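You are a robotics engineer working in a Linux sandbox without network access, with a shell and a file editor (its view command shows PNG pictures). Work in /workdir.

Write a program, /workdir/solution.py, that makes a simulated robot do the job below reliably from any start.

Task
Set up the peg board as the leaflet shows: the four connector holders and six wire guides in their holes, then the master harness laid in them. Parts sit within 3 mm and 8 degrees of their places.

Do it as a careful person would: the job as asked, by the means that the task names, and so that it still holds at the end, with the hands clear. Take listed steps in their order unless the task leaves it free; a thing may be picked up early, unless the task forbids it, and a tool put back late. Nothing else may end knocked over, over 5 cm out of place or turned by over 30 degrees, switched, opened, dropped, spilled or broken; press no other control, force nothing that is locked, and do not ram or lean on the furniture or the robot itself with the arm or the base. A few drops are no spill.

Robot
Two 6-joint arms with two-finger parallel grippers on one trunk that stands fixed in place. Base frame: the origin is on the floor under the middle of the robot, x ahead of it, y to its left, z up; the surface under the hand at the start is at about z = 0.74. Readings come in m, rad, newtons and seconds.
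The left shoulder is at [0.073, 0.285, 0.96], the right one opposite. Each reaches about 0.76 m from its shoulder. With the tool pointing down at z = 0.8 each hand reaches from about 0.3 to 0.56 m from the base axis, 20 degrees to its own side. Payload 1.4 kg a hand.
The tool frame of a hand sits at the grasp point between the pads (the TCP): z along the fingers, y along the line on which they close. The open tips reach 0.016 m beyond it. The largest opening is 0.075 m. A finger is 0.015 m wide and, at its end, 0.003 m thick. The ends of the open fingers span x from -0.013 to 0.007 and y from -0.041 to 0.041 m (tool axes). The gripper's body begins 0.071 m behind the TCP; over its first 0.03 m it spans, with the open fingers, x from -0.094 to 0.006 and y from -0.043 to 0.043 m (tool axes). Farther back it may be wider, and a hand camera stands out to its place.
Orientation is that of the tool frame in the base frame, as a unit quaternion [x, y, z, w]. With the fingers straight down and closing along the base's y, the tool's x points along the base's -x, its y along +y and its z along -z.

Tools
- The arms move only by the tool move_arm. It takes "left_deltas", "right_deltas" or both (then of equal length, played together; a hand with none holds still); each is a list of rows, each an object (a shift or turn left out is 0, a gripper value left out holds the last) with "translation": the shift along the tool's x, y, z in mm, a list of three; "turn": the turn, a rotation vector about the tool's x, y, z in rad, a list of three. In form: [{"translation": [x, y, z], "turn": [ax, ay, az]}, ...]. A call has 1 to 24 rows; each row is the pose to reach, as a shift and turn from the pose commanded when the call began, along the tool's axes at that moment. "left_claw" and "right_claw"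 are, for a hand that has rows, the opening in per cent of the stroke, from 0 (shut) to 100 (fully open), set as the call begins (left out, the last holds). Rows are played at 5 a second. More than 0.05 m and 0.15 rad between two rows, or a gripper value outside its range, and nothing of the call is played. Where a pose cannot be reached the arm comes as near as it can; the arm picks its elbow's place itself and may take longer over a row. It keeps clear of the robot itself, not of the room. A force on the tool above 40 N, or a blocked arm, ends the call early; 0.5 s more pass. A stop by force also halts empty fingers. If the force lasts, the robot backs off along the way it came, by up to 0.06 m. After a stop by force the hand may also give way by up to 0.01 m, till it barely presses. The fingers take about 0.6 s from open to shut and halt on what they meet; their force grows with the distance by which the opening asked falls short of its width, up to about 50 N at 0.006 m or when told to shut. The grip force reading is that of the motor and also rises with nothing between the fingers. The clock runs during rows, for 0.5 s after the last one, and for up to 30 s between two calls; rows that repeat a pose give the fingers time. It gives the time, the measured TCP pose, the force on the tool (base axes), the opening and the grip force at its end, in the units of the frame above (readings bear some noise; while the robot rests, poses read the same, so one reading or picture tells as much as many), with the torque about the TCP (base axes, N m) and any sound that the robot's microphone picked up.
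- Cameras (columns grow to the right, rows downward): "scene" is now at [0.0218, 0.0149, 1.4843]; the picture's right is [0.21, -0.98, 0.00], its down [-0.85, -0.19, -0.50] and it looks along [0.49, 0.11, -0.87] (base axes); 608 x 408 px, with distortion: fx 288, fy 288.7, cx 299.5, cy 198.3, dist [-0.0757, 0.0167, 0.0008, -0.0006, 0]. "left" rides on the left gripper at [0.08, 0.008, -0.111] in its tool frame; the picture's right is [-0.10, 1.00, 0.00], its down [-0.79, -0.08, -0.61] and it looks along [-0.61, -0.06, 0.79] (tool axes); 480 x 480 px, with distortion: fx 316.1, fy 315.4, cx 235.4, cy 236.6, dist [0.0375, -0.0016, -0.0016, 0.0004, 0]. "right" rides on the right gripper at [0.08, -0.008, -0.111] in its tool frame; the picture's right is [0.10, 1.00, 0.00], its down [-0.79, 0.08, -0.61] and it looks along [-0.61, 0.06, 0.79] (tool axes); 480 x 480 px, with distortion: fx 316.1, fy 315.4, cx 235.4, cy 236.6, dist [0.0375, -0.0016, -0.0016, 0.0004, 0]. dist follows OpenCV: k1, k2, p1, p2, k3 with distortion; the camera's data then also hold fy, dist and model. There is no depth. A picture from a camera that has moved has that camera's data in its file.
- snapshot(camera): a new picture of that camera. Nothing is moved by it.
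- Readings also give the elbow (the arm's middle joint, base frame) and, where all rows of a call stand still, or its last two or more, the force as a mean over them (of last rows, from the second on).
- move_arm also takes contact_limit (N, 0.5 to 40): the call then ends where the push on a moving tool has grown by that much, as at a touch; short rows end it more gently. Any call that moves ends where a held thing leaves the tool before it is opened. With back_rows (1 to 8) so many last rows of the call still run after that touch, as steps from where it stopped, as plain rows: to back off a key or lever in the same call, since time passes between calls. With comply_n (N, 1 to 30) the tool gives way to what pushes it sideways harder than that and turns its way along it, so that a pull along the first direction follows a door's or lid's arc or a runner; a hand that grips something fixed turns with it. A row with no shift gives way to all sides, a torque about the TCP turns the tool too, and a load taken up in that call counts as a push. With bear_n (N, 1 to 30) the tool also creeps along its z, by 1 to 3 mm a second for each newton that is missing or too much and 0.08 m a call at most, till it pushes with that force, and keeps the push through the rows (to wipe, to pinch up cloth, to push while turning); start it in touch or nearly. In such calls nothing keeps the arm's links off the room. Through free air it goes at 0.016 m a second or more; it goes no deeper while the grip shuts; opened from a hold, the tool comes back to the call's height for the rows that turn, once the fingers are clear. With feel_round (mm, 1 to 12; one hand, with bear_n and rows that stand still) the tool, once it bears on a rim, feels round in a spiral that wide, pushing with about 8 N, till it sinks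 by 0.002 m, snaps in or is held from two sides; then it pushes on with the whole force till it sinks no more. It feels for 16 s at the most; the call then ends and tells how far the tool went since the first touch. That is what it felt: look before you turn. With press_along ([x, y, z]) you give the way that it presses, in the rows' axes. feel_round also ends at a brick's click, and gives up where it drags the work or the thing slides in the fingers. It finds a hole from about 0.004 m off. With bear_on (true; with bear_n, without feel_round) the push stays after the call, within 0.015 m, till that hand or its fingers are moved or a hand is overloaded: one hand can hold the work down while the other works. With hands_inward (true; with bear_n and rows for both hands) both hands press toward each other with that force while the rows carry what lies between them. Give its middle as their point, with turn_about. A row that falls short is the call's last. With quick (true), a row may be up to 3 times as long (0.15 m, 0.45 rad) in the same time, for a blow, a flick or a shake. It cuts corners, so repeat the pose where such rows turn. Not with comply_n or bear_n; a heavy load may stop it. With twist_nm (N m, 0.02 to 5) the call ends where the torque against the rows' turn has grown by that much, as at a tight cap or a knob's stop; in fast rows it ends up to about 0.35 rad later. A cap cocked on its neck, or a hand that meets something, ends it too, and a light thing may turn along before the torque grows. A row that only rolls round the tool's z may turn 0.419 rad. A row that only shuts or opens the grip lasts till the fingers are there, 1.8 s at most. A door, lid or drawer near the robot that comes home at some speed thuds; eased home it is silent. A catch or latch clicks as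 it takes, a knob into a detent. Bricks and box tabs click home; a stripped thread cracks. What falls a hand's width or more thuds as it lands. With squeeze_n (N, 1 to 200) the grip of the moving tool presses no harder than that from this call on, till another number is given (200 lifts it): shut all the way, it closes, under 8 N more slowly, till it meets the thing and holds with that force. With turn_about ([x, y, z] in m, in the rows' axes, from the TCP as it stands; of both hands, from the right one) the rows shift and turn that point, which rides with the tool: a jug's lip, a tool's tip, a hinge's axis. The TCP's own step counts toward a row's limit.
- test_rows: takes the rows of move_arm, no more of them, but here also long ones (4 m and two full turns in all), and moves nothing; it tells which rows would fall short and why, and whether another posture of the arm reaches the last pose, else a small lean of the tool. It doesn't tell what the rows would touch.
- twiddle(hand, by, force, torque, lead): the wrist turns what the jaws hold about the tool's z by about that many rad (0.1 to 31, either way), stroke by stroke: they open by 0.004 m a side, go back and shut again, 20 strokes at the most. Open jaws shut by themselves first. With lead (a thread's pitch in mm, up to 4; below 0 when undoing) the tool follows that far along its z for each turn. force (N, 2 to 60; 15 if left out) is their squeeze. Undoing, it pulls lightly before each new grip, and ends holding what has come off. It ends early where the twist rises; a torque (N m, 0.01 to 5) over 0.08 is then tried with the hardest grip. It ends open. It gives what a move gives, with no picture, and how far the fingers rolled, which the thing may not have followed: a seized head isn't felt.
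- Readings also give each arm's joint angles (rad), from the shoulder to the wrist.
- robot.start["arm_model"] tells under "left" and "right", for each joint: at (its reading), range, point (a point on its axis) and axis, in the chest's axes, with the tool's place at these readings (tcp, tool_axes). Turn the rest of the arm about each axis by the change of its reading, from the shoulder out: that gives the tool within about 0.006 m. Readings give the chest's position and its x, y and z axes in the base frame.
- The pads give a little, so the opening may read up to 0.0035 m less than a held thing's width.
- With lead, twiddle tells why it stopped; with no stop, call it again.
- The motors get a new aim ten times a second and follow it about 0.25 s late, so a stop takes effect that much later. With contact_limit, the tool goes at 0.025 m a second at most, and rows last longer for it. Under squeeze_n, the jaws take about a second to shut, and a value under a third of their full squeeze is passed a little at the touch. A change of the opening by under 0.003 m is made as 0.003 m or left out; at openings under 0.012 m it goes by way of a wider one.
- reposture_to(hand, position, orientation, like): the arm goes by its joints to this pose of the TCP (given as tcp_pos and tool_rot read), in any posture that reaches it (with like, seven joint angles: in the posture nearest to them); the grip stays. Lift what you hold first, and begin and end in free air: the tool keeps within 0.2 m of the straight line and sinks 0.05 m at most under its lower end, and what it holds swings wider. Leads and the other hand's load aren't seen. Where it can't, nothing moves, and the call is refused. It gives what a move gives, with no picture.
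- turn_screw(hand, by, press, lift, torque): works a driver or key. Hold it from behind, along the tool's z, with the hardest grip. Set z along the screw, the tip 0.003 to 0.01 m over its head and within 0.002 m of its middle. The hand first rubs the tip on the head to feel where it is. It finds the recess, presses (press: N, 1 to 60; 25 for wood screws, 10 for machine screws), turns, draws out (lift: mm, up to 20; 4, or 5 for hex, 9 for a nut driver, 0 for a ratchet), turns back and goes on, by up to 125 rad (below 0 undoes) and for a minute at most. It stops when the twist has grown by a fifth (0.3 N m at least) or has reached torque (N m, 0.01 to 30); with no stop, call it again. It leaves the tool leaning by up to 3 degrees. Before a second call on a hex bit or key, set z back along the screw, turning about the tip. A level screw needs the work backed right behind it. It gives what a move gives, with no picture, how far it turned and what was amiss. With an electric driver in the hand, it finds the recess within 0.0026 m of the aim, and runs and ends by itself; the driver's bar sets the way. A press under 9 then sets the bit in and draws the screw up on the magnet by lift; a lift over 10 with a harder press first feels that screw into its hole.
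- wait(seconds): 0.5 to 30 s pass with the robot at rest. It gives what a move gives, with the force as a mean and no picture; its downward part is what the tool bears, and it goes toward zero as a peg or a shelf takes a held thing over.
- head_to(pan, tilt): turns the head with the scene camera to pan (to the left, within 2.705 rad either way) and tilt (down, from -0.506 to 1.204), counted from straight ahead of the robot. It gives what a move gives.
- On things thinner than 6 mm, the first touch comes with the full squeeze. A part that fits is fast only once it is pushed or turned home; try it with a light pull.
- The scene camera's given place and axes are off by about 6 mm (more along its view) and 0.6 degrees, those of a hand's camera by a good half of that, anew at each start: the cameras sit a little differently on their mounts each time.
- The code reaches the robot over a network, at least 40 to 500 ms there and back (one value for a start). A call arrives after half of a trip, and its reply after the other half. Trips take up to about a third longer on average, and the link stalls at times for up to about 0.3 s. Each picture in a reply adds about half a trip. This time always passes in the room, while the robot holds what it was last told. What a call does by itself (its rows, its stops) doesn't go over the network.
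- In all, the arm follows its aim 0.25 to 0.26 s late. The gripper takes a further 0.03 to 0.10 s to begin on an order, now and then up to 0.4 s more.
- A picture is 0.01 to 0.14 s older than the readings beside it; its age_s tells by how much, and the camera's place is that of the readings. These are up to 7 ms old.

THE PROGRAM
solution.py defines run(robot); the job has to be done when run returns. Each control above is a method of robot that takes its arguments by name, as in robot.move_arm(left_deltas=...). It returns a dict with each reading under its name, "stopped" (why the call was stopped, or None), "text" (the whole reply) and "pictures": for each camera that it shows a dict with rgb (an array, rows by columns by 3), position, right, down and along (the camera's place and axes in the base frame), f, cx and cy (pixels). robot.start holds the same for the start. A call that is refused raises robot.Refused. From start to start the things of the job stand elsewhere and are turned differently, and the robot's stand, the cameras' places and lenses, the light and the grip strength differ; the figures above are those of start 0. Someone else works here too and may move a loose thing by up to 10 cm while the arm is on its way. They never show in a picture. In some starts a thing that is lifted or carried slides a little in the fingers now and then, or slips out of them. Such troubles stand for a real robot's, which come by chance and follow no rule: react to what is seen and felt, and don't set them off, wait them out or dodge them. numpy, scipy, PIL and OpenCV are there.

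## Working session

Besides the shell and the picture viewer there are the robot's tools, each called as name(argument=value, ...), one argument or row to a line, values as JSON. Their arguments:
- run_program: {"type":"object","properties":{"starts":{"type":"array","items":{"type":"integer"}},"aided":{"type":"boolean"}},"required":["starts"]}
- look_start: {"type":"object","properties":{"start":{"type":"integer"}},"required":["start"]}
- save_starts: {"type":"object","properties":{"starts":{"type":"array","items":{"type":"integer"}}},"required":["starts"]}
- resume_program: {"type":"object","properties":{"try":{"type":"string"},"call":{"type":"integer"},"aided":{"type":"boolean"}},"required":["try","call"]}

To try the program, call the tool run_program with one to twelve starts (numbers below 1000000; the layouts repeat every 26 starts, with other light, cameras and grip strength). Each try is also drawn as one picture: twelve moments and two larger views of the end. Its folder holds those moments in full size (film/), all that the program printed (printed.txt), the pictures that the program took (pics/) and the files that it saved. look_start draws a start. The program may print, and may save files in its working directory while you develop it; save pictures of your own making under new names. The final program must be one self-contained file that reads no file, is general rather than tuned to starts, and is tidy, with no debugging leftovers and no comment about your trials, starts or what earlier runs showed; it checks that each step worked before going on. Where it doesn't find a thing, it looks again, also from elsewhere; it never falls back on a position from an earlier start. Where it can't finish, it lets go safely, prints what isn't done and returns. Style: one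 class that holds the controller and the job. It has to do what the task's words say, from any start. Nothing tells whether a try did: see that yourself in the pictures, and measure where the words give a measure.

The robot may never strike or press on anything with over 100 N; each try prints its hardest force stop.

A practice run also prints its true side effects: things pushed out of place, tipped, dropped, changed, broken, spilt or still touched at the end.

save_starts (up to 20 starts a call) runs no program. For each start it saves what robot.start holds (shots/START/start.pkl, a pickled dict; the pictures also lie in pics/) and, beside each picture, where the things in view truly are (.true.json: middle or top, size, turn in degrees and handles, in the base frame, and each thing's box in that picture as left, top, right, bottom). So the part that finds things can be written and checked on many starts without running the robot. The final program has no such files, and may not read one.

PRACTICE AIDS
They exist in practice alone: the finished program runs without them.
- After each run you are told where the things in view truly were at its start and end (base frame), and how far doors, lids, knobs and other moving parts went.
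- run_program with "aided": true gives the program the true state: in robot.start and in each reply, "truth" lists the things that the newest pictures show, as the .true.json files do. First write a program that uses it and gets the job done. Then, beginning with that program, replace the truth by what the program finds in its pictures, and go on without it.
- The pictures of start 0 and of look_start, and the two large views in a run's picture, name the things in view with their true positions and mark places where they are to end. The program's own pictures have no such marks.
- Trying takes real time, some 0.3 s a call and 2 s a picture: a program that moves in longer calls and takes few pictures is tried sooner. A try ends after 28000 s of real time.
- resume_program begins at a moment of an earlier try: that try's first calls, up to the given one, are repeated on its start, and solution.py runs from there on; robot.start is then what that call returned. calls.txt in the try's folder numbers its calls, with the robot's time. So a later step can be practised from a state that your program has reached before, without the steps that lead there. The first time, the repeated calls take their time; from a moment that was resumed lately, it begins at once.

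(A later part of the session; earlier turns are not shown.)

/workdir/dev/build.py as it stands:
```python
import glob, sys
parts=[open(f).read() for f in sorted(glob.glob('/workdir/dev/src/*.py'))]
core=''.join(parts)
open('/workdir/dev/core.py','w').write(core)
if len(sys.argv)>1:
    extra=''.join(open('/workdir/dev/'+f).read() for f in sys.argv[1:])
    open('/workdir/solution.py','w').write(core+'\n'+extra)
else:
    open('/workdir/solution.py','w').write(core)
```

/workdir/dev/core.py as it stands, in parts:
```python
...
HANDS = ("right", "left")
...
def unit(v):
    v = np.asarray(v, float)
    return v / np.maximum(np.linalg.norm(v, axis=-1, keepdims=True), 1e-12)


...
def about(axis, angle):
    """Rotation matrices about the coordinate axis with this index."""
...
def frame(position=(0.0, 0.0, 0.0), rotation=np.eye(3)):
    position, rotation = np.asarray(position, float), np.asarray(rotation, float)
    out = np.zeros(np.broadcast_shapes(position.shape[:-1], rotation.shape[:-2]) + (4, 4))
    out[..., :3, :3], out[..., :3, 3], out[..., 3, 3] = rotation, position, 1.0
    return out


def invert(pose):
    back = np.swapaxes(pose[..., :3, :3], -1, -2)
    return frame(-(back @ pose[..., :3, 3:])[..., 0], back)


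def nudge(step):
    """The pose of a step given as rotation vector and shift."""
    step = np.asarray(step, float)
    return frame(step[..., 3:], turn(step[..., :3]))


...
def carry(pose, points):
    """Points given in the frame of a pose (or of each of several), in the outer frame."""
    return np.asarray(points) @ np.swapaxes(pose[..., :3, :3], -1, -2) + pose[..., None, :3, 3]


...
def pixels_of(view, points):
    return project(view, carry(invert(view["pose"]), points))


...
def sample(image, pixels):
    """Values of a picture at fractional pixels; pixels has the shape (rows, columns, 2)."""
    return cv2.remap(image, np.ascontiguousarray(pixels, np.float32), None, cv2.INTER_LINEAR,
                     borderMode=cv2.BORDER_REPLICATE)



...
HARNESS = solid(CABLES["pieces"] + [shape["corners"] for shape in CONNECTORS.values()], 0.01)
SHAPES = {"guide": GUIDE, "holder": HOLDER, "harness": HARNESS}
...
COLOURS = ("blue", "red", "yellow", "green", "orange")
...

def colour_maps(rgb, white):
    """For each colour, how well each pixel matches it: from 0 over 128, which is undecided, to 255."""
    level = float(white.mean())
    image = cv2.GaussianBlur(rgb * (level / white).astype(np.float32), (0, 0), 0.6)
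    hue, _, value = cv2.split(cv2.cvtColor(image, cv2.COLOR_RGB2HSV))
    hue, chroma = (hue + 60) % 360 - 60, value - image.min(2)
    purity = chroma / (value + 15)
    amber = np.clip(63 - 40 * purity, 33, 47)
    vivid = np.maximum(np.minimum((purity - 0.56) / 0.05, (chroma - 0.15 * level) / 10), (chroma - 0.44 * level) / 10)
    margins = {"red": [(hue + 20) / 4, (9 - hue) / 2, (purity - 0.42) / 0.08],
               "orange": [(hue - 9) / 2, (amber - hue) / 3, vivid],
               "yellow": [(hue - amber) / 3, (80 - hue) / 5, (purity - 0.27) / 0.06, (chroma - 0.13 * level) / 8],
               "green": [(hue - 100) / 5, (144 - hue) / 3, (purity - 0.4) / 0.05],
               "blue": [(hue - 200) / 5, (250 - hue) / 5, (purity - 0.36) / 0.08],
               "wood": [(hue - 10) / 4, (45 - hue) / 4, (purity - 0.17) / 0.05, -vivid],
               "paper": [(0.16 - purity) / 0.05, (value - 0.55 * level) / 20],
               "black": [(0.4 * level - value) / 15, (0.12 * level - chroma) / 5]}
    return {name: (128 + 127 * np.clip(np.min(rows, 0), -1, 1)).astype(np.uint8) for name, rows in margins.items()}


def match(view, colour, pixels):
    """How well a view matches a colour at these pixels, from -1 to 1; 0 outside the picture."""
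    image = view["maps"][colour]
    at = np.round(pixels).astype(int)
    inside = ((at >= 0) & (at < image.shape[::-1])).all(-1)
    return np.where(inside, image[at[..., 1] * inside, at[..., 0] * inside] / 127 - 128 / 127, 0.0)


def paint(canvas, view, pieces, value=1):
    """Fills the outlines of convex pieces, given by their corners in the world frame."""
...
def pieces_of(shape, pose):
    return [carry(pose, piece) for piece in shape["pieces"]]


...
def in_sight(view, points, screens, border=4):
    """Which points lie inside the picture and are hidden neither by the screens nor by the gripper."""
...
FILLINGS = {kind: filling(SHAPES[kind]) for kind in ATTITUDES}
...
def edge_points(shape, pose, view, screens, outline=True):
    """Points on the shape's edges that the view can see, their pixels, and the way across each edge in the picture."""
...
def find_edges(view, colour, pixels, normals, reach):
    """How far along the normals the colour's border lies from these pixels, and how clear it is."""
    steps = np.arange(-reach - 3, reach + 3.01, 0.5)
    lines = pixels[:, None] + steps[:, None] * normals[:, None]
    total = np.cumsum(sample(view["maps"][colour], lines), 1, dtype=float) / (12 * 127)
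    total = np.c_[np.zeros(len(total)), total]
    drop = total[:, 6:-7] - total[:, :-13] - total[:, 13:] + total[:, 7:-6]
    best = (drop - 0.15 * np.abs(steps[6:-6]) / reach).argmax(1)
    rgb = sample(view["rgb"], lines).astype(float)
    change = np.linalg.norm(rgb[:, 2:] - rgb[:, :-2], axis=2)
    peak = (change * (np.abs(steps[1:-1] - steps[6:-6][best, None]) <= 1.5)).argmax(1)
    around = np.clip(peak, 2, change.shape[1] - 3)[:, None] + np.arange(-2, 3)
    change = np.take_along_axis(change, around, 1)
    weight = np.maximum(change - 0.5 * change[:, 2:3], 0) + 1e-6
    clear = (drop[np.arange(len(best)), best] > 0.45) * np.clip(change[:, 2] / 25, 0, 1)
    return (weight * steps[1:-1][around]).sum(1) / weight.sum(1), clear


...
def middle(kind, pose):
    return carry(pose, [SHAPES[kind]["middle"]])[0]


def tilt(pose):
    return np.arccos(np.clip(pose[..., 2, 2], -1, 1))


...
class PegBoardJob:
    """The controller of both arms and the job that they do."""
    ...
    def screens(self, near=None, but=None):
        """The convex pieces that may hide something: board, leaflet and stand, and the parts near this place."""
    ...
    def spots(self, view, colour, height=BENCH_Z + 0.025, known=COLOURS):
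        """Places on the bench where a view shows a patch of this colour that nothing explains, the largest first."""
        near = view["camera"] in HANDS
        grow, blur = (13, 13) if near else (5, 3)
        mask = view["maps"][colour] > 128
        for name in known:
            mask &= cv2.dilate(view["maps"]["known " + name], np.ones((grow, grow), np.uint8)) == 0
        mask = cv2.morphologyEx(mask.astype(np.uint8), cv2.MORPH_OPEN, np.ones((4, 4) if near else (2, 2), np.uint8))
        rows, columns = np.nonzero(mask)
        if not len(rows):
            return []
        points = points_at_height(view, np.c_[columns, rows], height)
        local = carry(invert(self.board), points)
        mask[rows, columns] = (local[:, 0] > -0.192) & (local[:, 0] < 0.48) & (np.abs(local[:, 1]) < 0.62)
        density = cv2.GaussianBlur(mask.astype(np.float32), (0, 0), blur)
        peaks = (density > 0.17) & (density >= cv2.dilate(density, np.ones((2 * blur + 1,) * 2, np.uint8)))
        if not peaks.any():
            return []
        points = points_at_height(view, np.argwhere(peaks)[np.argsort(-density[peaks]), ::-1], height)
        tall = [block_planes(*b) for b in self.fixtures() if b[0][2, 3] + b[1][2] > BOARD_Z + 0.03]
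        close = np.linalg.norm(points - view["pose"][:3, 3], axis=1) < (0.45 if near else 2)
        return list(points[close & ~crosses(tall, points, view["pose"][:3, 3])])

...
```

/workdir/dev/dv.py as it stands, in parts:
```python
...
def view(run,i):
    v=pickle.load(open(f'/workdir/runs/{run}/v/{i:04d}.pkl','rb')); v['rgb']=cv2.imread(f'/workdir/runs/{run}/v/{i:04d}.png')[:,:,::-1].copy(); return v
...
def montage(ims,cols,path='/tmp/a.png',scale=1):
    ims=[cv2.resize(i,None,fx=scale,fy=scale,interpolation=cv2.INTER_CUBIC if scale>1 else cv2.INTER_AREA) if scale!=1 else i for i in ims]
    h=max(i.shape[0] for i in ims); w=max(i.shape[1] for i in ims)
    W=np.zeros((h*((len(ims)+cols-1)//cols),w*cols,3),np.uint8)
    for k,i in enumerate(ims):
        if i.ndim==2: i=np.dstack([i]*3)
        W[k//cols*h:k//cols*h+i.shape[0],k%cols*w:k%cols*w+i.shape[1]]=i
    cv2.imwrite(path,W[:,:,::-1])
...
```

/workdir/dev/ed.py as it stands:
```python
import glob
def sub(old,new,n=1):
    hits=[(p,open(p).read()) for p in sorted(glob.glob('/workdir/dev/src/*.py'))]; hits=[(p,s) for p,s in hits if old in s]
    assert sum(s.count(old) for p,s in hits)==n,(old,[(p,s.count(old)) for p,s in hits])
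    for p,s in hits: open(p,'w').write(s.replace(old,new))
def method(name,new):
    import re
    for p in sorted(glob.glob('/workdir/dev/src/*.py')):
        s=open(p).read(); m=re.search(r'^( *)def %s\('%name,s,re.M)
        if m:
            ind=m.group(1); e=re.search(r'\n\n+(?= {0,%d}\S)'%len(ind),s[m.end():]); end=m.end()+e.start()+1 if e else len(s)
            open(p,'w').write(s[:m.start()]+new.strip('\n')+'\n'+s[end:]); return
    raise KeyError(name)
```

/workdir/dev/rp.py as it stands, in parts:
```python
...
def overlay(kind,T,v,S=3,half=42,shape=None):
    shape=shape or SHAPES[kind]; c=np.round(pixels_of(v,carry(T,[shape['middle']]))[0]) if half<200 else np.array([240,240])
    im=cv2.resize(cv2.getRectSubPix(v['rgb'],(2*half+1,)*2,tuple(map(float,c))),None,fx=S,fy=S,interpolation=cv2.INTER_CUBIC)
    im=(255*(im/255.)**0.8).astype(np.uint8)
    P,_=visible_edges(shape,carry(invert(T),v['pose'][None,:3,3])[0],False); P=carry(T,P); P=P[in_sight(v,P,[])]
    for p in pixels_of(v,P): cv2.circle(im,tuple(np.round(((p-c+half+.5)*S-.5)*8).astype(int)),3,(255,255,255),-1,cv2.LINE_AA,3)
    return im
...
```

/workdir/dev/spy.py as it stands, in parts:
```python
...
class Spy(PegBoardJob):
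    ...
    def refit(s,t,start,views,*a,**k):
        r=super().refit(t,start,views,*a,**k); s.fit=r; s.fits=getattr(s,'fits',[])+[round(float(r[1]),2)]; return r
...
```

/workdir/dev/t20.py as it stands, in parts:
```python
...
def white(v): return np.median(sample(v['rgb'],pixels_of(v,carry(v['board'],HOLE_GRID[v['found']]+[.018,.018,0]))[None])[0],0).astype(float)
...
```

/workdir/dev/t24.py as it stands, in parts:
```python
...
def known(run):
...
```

```bash
cd /workdir/dev; cat > ds.py <<'EOF'
"""Evaluation cases: hand views with the true poses of the parts."""
from dv import *
import os,sys
def Wof(board):
    bc=board[:3,3]; return board@frame(-np.array([round((bc[0]+0.02)/0.05)*0.05-0.02,round((bc[1]-0.025)/0.05)*0.05+0.025,0.761]))
def job(v):
    class R: start={}
    j=PegBoardJob(R); j.board=v['board']; j.stand=v['stand']; j.leaflet=v['leaflet']; return j
def cases(run):
    p=f'/tmp/cases_{run}.pkl'
    if os.path.exists(p): return pickle.load(open(p,'rb'))
    V=[pickle.load(open(f,'rb')) for f in sorted(glob.glob(f'/workdir/runs/{run}/v/*.pkl'))]; out=[]
    if run.startswith('014'):
        from t24 import known
        k=known(run)
        for v in V: v['things']=k['parts']+[k['harness']]; v['stand']=k['stand']; v['leaflet']=k['leaflet']; v['held']=None
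    for n,v in enumerate(V):
        if v['camera'] not in HANDS or n<12 or v['board'] is None: continue
        W=Wof(v['board']); poses=[]
        for i in range(10):
            kind=v['things'][i]['kind']
            if v['held'] and v['held'][0]==i: T=v['tool']@v['held'][1]
            else: T=next((u['things'][i]['pose'] for u in V[n:n+60] if u['things'][i]['pose'] is not None),None)
            c=[t for t in v['truth'] if kind in t['name']]
            if T is not None and c:
                m=middle(kind,T); t=min(c,key=lambda t:np.linalg.norm(carry(W,[t['centre']])[0]-m)); tc=carry(W,[t['centre']])[0]
                if np.linalg.norm(tc-m)<0.008 and abs(np.degrees(tilt(T))-t['tilt'])<4:
                    R=T[:3,:3] if t['tilt']>1 else W[:3,:3]@about(2,np.radians(t['yaw']))
                    poses.append((frame(tc,R)@frame(-SHAPES[kind]['middle']),True)); continue
            poses.append((T,False))
        ok=[i for i,(T,g) in enumerate(poses) if g and np.linalg.norm(T[:3,3]-v['pose'][:3,3])<0.3 and ((abs(pixels_of(v,[middle(v['things'][i]['kind'],T)])[0]-240)<205).all())]
        if ok: out.append(dict(run=run,id=v['id'],ok=ok,poses=[T for T,_ in poses],held=v['held'] and v['held'][0],stand=v['stand'],leaflet=v['leaflet'],harness=v['things'][10]['pose']))
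    pickle.dump(out,open(p,'wb')); return out
def load(c,maps=True):
    v=view(c['run'],c['id']); v['stand']=c['stand']; v['leaflet']=c['leaflet']; j=job(v)
    for p,T in zip(j.parts,c['poses']): p['pose']=T
    j.harness['pose']=c['harness']
    if maps: v['maps']=colour_maps(v['rgb'],v['white'])
    return j,v
def samples(runs):
    S={k:[] for k in COLOURS+('bg',)}; rng=np.random.default_rng(0)
    for run in runs:
        for c in cases(run):
            j,v=load(c,False); im=cv2.GaussianBlur(v['rgb'],(0,0),0.6); allm=np.zeros((480,480),np.uint8)
            for p in j.parts:
                if p['pose'] is not None: paint(allm,v,pieces_of(SHAPES[p['kind']],p['pose']))
            if c['harness'] is not None: paint(allm,v,pieces_of(HARNESS,c['harness']))
            for i in c['ok']:
                p=j.parts[i]; sh=SHAPES[p['kind']]; m=cv2.erode(paint(np.zeros((480,480),np.uint8),v,pieces_of(sh,p['pose'])),np.ones((7,7),np.uint8))
                P=carry(p['pose'],FILLINGS[p['kind']]+sh['middle']); P=P[rng.choice(len(P),300)]; sc=j.screens(p['pose'][:3,3],p)
                for d in np.r_[np.eye(3),-np.eye(3)]: P=P[in_sight(v,P+0.002*d,sc)] if len(P) else P
                if len(P):
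                    px=pixels_of(v,P).round().astype(int); px=px[m[px[:,1],px[:,0]]>0]; S[p['colour']].append(np.c_[im[px[:,1],px[:,0]],np.tile(v['white'],(len(px),1))])
            bg=np.argwhere((cv2.dilate(allm,np.ones((31,31),np.uint8))>0)&(cv2.dilate(allm,np.ones((15,15),np.uint8))==0))
            if len(bg) and all(T is not None for T in c['poses']): bg=bg[rng.choice(len(bg),600)]; S['bg'].append(np.c_[im[bg[:,0],bg[:,1]],np.tile(v['white'],(len(bg),1))])
    return {k:np.vstack(x) for k,x in S.items()}
RUNS=['014_start%d'%i for i in range(6)]+['017_start0','017_start5']
if __name__=='__main__':
    S=samples(sys.argv[1:] or RUNS); pickle.dump(S,open('/tmp/S.pkl','wb')); print({k:len(x) for k,x in S.items()})
EOF
cat > t31.py <<'EOF'
from dv import *
S=pickle.load(open('/tmp/S.pkl','rb')); ims=[[],[]]
for k,x in S.items():
    rgb,w=x[:,:3],x[:,3:]; lev=w.mean(1,keepdims=True); im=(rgb*lev/w).astype(np.float32); h,_,val=cv2.cvtColor(im[None],cv2.COLOR_RGB2HSV)[0].T; h=(h+60)%360-60; pur=(val-im.min(1))/(val+15)
    for r,(a,ra,b,rb) in enumerate(((h,(-60,260),pur,(0,1)),(rgb.max(1),(0,256),pur,(0,1)))):
        H=np.histogram2d(b,a,(300,320) if r==0 else (300,128),(rb,ra))[0][::-1]; H=cv2.resize(H,(320,300),interpolation=cv2.INTER_NEAREST)
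        I=cv2.applyColorMap((255*np.log1p(H)/np.log1p(H.max())).astype(np.uint8),cv2.COLORMAP_INFERNO)[:,:,::-1].copy()
        for g in (range(-60,260,20) if r==0 else range(0,256,32)):
            xx=int((g-ra[0])/(ra[1]-ra[0])*320); I[:,xx]=np.maximum(I[:,xx],45)
            if r or g%40==0: cv2.putText(I,str(g),(xx,296),0,0.33,(255,255,255),1)
        for g in range(1,10): I[300-g*30]=np.maximum(I[300-g*30],45); cv2.putText(I,'.%d'%g,(0,300-g*30),0,0.33,(255,255,255),1)
        cv2.putText(I,k,(200,14),0,0.5,(0,255,255),1); ims[r].append(I)
montage(ims[0]+ims[1],6)
EOF
time python3 ds.py 2>&1 | tail -5; python3 t31.py
```

```text
{'blue': 19202, 'red': 17299, 'yellow': 16740, 'green': 20588, 'orange': 74337, 'bg': 187800}
real	0m8.962s
user	0m8.527s
sys	0m0.616s
```

View /tmp/a.png

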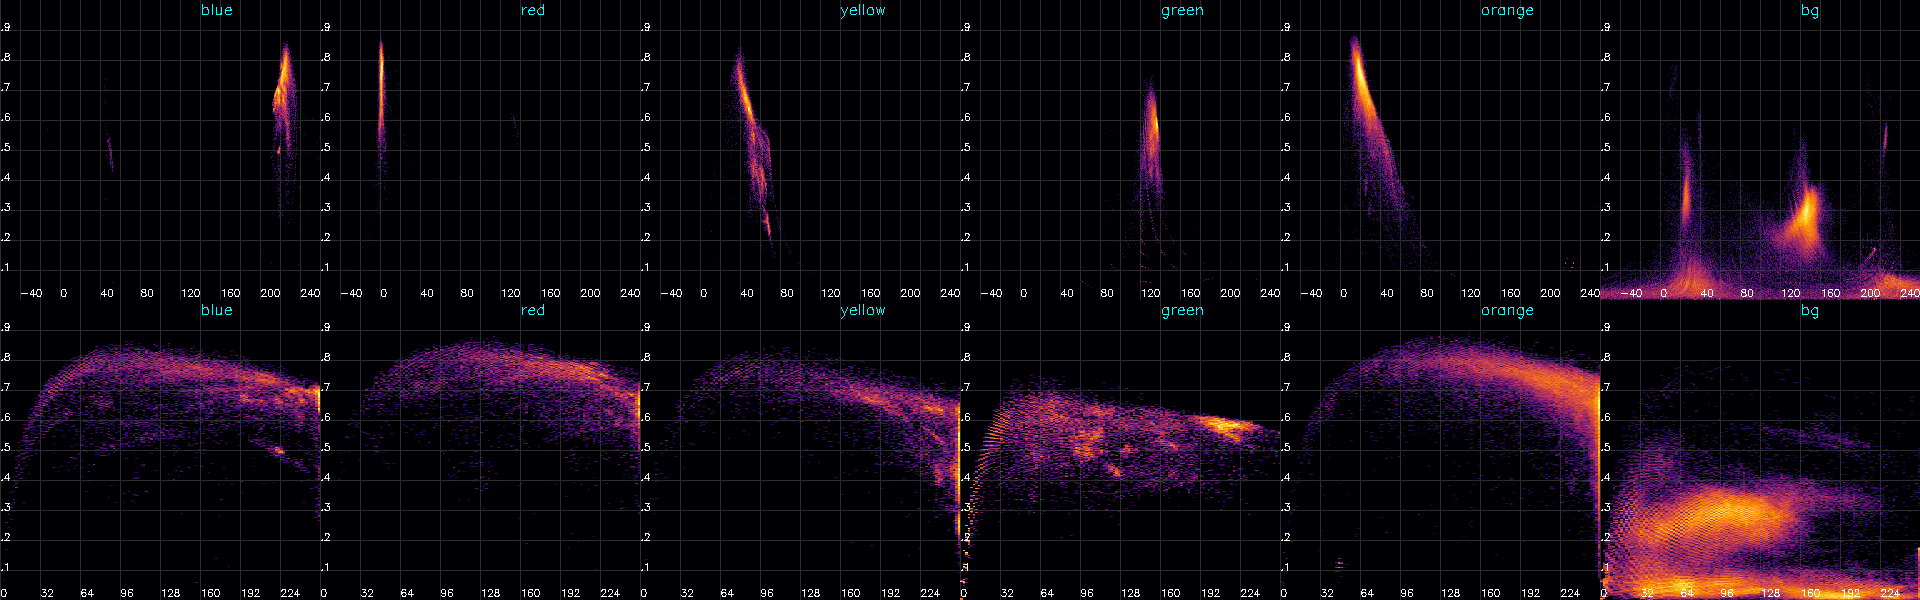

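```bash
cd /workdir/dev; cat > bench.py <<'EOF'
from ds import *
import rp
from multiprocessing import Pool
def one(c):
    j,v=load(c); rng=np.random.default_rng(c['id']); out=[]
    for i in c['ok'][:4]:
        p=j.parts[i]; T=p['pose']; m=middle(p['kind'],T); ax=frame(m); lean=0.002 if tilt(T)<0.02 and c['held']!=i else 0.025
        st=ax@nudge(rng.normal(size=6)*np.r_[lean/2,lean/2,0.02,[0.0012]*3])@invert(ax)@T
        pose,share=j.refit(p,st,[v],ax,(lean,lean,0.04,0.003,0.003,0.003))
        e=middle(p['kind'],pose)-m; d=unit(m-v['pose'][:3,3]); vis=len(edge_points(SHAPES[p['kind']],T,v,j.screens(m,p))[0])
        out.append((c['run'],c['id'],i,p['colour'],c['held']==i,e@d*1000,np.linalg.norm(np.cross(e,d))*1000,share,vis,pose))
    return out
def bench(runs,step=1):
    C=[c for r in runs for c in cases(r)][::step]
    with Pool(2) as P: R=[x for o in P.map(one,C,8) for x in o]
    R=[r for r in R if r[8]>40]
    for name,sel in [(k,[r for r in R if r[3]==k]) for k in COLOURS]+[('held',[r for r in R if r[4]]),('all',R)]:
        d=np.array([r[5] for r in sel]); s=np.array([r[7] for r in sel])
        print('%-7s n%4d depth mean %.2f sd %.2f p95 %.1f max %.1f | share med %.2f p5 %.2f min %.2f'%(name,len(d),d.mean(),d.std(),np.percentile(abs(d),95),abs(d).max(),np.median(s),np.percentile(s,5),s.min()))
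    pickle.dump((C,R),open('/tmp/R.pkl','wb')); return C,R
def show(C,sel,cols=6):
    ims=[[],[]]
    for r in sel:
        c=[c for c in C if (c['run'],c['id'])==r[:2]][0]; j,v=load(c); p=j.parts[r[2]]; h=int(v['f']*0.038/np.linalg.norm(p['pose'][:3,3]-v['pose'][:3,3]))
        a=[cv2.resize(rp.overlay(p['kind'],r[9],u,3,h),(300,300),interpolation=cv2.INTER_AREA) for u in(v,dict(v,rgb=np.dstack([v['maps'][p['colour']]//2]*3)))]
        cv2.putText(a[1],'%s %d d%.1f s%.2f'%(r[0][1:].replace('start',''),r[1],r[5],r[7]),(3,14),0,0.5,(0,255,255),1); ims[0].append(a[0]); ims[1].append(a[1])
    montage([i for k in range(0,len(sel),cols) for row in ims for i in row[k:k+cols]],cols)
if __name__=='__main__':
    C,R=bench(sys.argv[1:] or RUNS); show(C,sorted(R,key=lambda r:-abs(r[5]))[:6]+sorted(R,key=lambda r:r[7])[:6])
EOF
export OMP_NUM_THREADS=1 OPENBLAS_NUM_THREADS=1; time python3 bench.py
python3 - <<'EOF'
from ed import *
method('colour_maps','''
def colour_maps(rgb, white):
    """For each colour, how well each pixel matches it: from 0 over 128, which is undecided, to 255.

    Glare bleaches a colour and turns orange yellow, and deep shade hides it; such pixels count as possible matches.
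    """
    level, smooth = float(white.mean()), cv2.GaussianBlur(rgb.astype(np.float32), (0, 0), 0.6)
    image = smooth * (level / white).astype(np.float32)
    hue, _, value = cv2.split(cv2.cvtColor(image, cv2.COLOR_RGB2HSV))
    hue, chroma = (hue + 60) % 360 - 60, value - image.min(2)
    purity, glare, shade = chroma / (value + 8), (smooth.max(2) - 236) / 8, (16 - value) / 6
    amber = np.clip(64 - 40 * purity, 33, 47)
    vivid = np.maximum(np.minimum((purity - 0.6) / 0.05, (chroma - 0.12 * level) / 8), (chroma - 0.44 * level) / 10)
    margins = {"red": [(hue + 20) / 4, (9 - hue) / 2, (purity - 0.44) / 0.08],
               "orange": [(hue - 9) / 2, (amber - hue) / 3, vivid],
               "yellow": [(hue - amber) / 3, (80 - hue) / 5, (purity - 0.28) / 0.06, (chroma - 0.11 * level) / 8],
               "green": [(hue - 100) / 5, (140 - hue) / 3, (purity - 0.42) / 0.05],
               "blue": [(hue - 200) / 5, (250 - hue) / 5, (purity - 0.38) / 0.08],
               "wood": [(hue - 10) / 4, (45 - hue) / 4, (purity - 0.18) / 0.05, -vivid],
               "paper": [(0.16 - purity) / 0.05, (value - 0.55 * level) / 20],
               "black": [(0.4 * level - value) / 15, (0.12 * level - chroma) / 5]}
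    maps = {name: np.min(rows, 0) for name, rows in margins.items()}
    for name, (low, high) in BLEACHED_HUES.items():
        bleached = np.minimum(np.min([glare, (hue - low) / 4, (high - hue) / 4, (purity - 0.18) / 0.04], 0), 0.4)
        maps[name] = np.max([maps[name], bleached, np.minimum(shade, 0.0)], 0)
    return {name: (128 + 127 * np.clip(margin, -1, 1)).astype(np.uint8) for name, margin in maps.items()}
''')
sub('''def colour_maps(''','''BLEACHED_HUES = {"red": (-25, 12), "orange": (8, 72), "yellow": (35, 85), "green": (95, 145), "blue": (185, 250)}


def colour_maps(''')
sub('best] > 0.45)','best] > 0.3)')
sub('mask = view["maps"][colour] > 128','mask = view["maps"][colour] > 182')
EOF
python3 build.py spy.py; python3 bench.py
```

```text
blue    n  79 depth mean -0.34 sd 0.90 p95 2.1 max 2.5 | share med 0.88 p5 0.71 min 0.19
red     n  73 depth mean -0.11 sd 1.55 p95 2.8 max 4.2 | share med 0.86 p5 0.71 min 0.46
yellow  n  67 depth mean -0.55 sd 1.23 p95 2.6 max 2.9 | share med 0.86 p5 0.65 min 0.51
green   n  80 depth mean 0.48 sd 1.73 p95 3.6 max 6.8 | share med 0.78 p5 0.57 min 0.48
orange  n 337 depth mean -0.76 sd 1.08 p95 2.3 max 3.8 | share med 0.86 p5 0.51 min 0.38
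held    n  80 depth mean 0.00 sd 0.94 p95 2.3 max 3.2 | share med 0.85 p5 0.62 min 0.54
all     n 636 depth mean -0.46 sd 1.31 p95 2.5 max 6.8 | share med 0.86 p5 0.56 min 0.19
blue    n  79 depth mean -0.36 sd 0.88 p95 2.1 max 2.4 | share med 0.89 p5 0.72 min 0.19
red     n  73 depth mean -0.13 sd 1.47 p95 2.8 max 4.3 | share med 0.88 p5 0.73 min 0.46
yellow  n  67 depth mean -0.62 sd 1.14 p95 2.4 max 3.0 | share med 0.87 p5 0.73 min 0.66
green   n  80 depth mean 0.57 sd 1.88 p95 4.5 max 7.0 | share med 0.78 p5 0.66 min 0.50
orange  n 337 depth mean -0.90 sd 1.09 p95 2.7 max 3.8 | share med 0.89 p5 0.76 min 0.17
held    n  80 depth mean -0.01 sd 0.93 p95 2.1 max 3.6 | share med 0.85 p5 0.68 min 0.57
all     n 636 depth mean -0.53 sd 1.35 p95 2.7 max 7.0 | share med 0.88 p5 0.71 min 0.17
real	0m20.930s
user	0m27.379s
sys	0m3.439s
```

View /tmp/a.png

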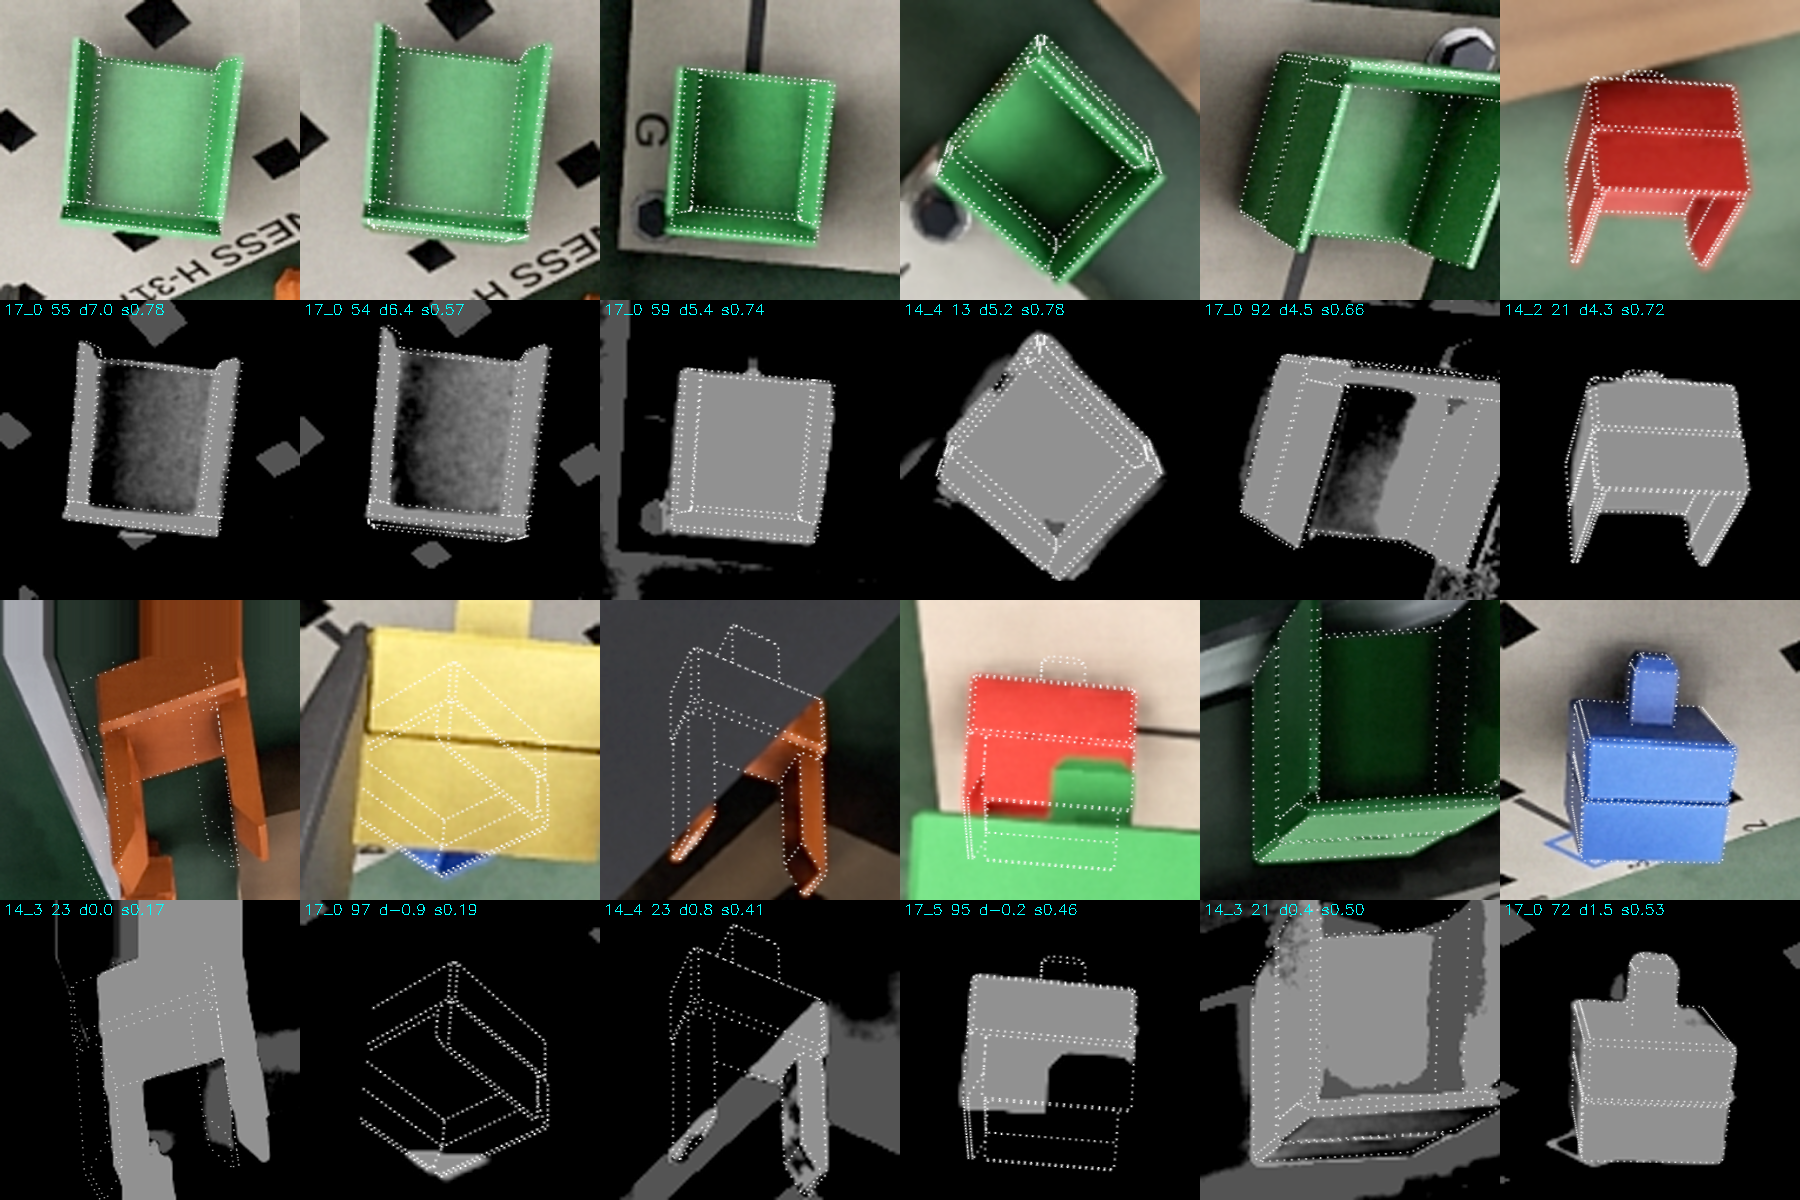

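```bash
cd /workdir/dev; export OMP_NUM_THREADS=1 OPENBLAS_NUM_THREADS=1
sed -i "s/    for i in c\['ok'\]\[:4\]:/    for i in [i for i in c['ok'] if c['held'] in(None,i)][:4]:/; s/share,vis,pose))/share,vis,pose,v['fixed']))/; s/R=\[r for r in R if r\[8\]>40\]/R=[r for r in R if r[8]>40 and (r[10] or not FIXED)]/; s/^def one/FIXED=True\ndef one/" bench.py
cat > t32.py <<'EOF'
import core, bench, numpy as np, sys
from core import sample
def make(lum,win,slope,off,gam=1.0):
    def find_edges(view, colour, pixels, normals, reach):
        steps = np.arange(-reach - 3, reach + 3.01, 0.5)
        lines = pixels[:, None] + steps[:, None] * normals[:, None]
        total = np.cumsum(sample(view["maps"][colour], lines), 1, dtype=float) / (12 * 127)
        total = np.c_[np.zeros(len(total)), total]
        drop = total[:, 6:-7] - total[:, :-13] - total[:, 13:] + total[:, 7:-6]
        best = (drop - 0.15 * np.abs(steps[6:-6]) / reach).argmax(1)
        rgb = sample(view["rgb"], lines).astype(float)
        rgb = 255*(rgb/255)**gam
        rgb -= (1-lum)*rgb.mean(2,keepdims=True)
        change = np.linalg.norm(rgb[:, 2:] - rgb[:, :-2], axis=2)
        d=steps[1:-1] - steps[6:-6][best, None]
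        peak = (change * (np.abs(d) <= win)*np.exp(slope*d)).argmax(1)
        around = np.clip(peak, 2, change.shape[1] - 3)[:, None] + np.arange(-2, 3)
        change = np.take_along_axis(change, around, 1)
        weight = np.maximum(change - 0.5 * change[:, 2:3], 0) + 1e-6
        clear = (drop[np.arange(len(best)), best] > 0.3) * np.clip(change[:, 2] / (10+15*lum), 0, 1)
        return (weight * steps[1:-1][around]).sum(1) / weight.sum(1)+off, clear
    return find_edges
if __name__=='__main__':
  for a in eval(sys.argv[1]):
    print(a); core.find_edges=make(*a); bench.bench(bench.RUNS)
EOF
python3 t32.py "[(1,1.5,0,0),(0.3,1.5,0,0),(0.1,1.5,0,0),(0.3,1.0,0,0)]" | cut -c1-95
```

```text
(1, 1.5, 0, 0)
blue    n  45 depth mean -0.05 sd 0.87 p95 1.9 max 2.4 | share med 0.87 p5 0.73 min 0.53
red     n  32 depth mean 0.26 sd 1.45 p95 2.8 max 3.3 | share med 0.87 p5 0.75 min 0.71
yellow  n  27 depth mean -0.13 sd 1.34 p95 2.4 max 3.0 | share med 0.82 p5 0.71 min 0.66
green   n  48 depth mean 0.88 sd 2.02 p95 5.3 max 7.0 | share med 0.78 p5 0.62 min 0.50
orange  n 135 depth mean -0.63 sd 1.10 p95 2.3 max 3.8 | share med 0.88 p5 0.74 min 0.41
held    n  69 depth mean 0.06 sd 0.97 p95 2.2 max 3.6 | share med 0.85 p5 0.66 min 0.56
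all     n 287 depth mean -0.14 sd 1.44 p95 2.6 max 7.0 | share med 0.86 p5 0.69 min 0.41
(0.3, 1.5, 0, 0)
blue    n  45 depth mean -0.41 sd 0.91 p95 2.1 max 3.3 | share med 0.92 p5 0.80 min 0.56
red     n  32 depth mean -0.22 sd 1.04 p95 2.1 max 2.8 | share med 0.92 p5 0.82 min 0.79
yellow  n  27 depth mean -0.37 sd 1.36 p95 2.7 max 2.8 | share med 0.84 p5 0.75 min 0.69
green   n  48 depth mean 0.46 sd 1.71 p95 3.0 max 6.3 | share med 0.80 p5 0.65 min 0.52
orange  n 135 depth mean -0.88 sd 1.14 p95 2.6 max 4.1 | share med 0.90 p5 0.77 min 0.41
held    n  69 depth mean -0.06 sd 0.95 p95 1.8 max 3.0 | share med 0.88 p5 0.70 min 0.56
all     n 287 depth mean -0.46 sd 1.33 p95 2.6 max 6.3 | share med 0.90 p5 0.72 min 0.41
(0.1, 1.5, 0, 0)
blue    n  45 depth mean -0.52 sd 1.02 p95 2.4 max 3.6 | share med 0.93 p5 0.79 min 0.60
red     n  32 depth mean -0.22 sd 1.14 p95 2.6 max 3.0 | share med 0.91 p5 0.82 min 0.73
yellow  n  27 depth mean -0.91 sd 1.17 p95 3.0 max 3.2 | share med 0.87 p5 0.68 min 0.63
green   n  48 depth mean -0.12 sd 1.19 p95 2.6 max 3.0 | share med 0.81 p5 0.70 min 0.59
orange  n 135 depth mean -1.06 sd 1.21 p95 3.2 max 4.3 | share med 0.91 p5 0.77 min 0.43
held    n  69 depth mean -0.22 sd 0.80 p95 1.7 max 2.6 | share med 0.89 p5 0.65 min 0.58
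all     n 287 depth mean -0.71 sd 1.23 p95 2.9 max 4.3 | share med 0.90 p5 0.73 min 0.43
(0.3, 1.0, 0, 0)
blue    n  45 depth mean -0.59 sd 1.06 p95 2.6 max 3.5 | share med 0.92 p5 0.80 min 0.59
red     n  32 depth mean -0.26 sd 1.02 p95 2.2 max 2.8 | share med 0.92 p5 0.82 min 0.79
yellow  n  27 depth mean -0.58 sd 1.39 p95 3.0 max 3.3 | share med 0.86 p5 0.77 min 0.75
green   n  48 depth mean 0.32 sd 1.91 p95 4.6 max 6.2 | share med 0.80 p5 0.65 min 0.51
orange  n 135 depth mean -0.97 sd 1.19 p95 2.9 max 4.3 | share med 0.90 p5 0.76 min 0.41
held    n  69 depth mean -0.15 sd 0.88 p95 1.8 max 2.5 | share med 0.88 p5 0.74 min 0.58
all     n 287 depth mean -0.58 sd 1.40 p95 3.0 max 6.2 | share med 0.90 p5 0.73 min 0.41
```

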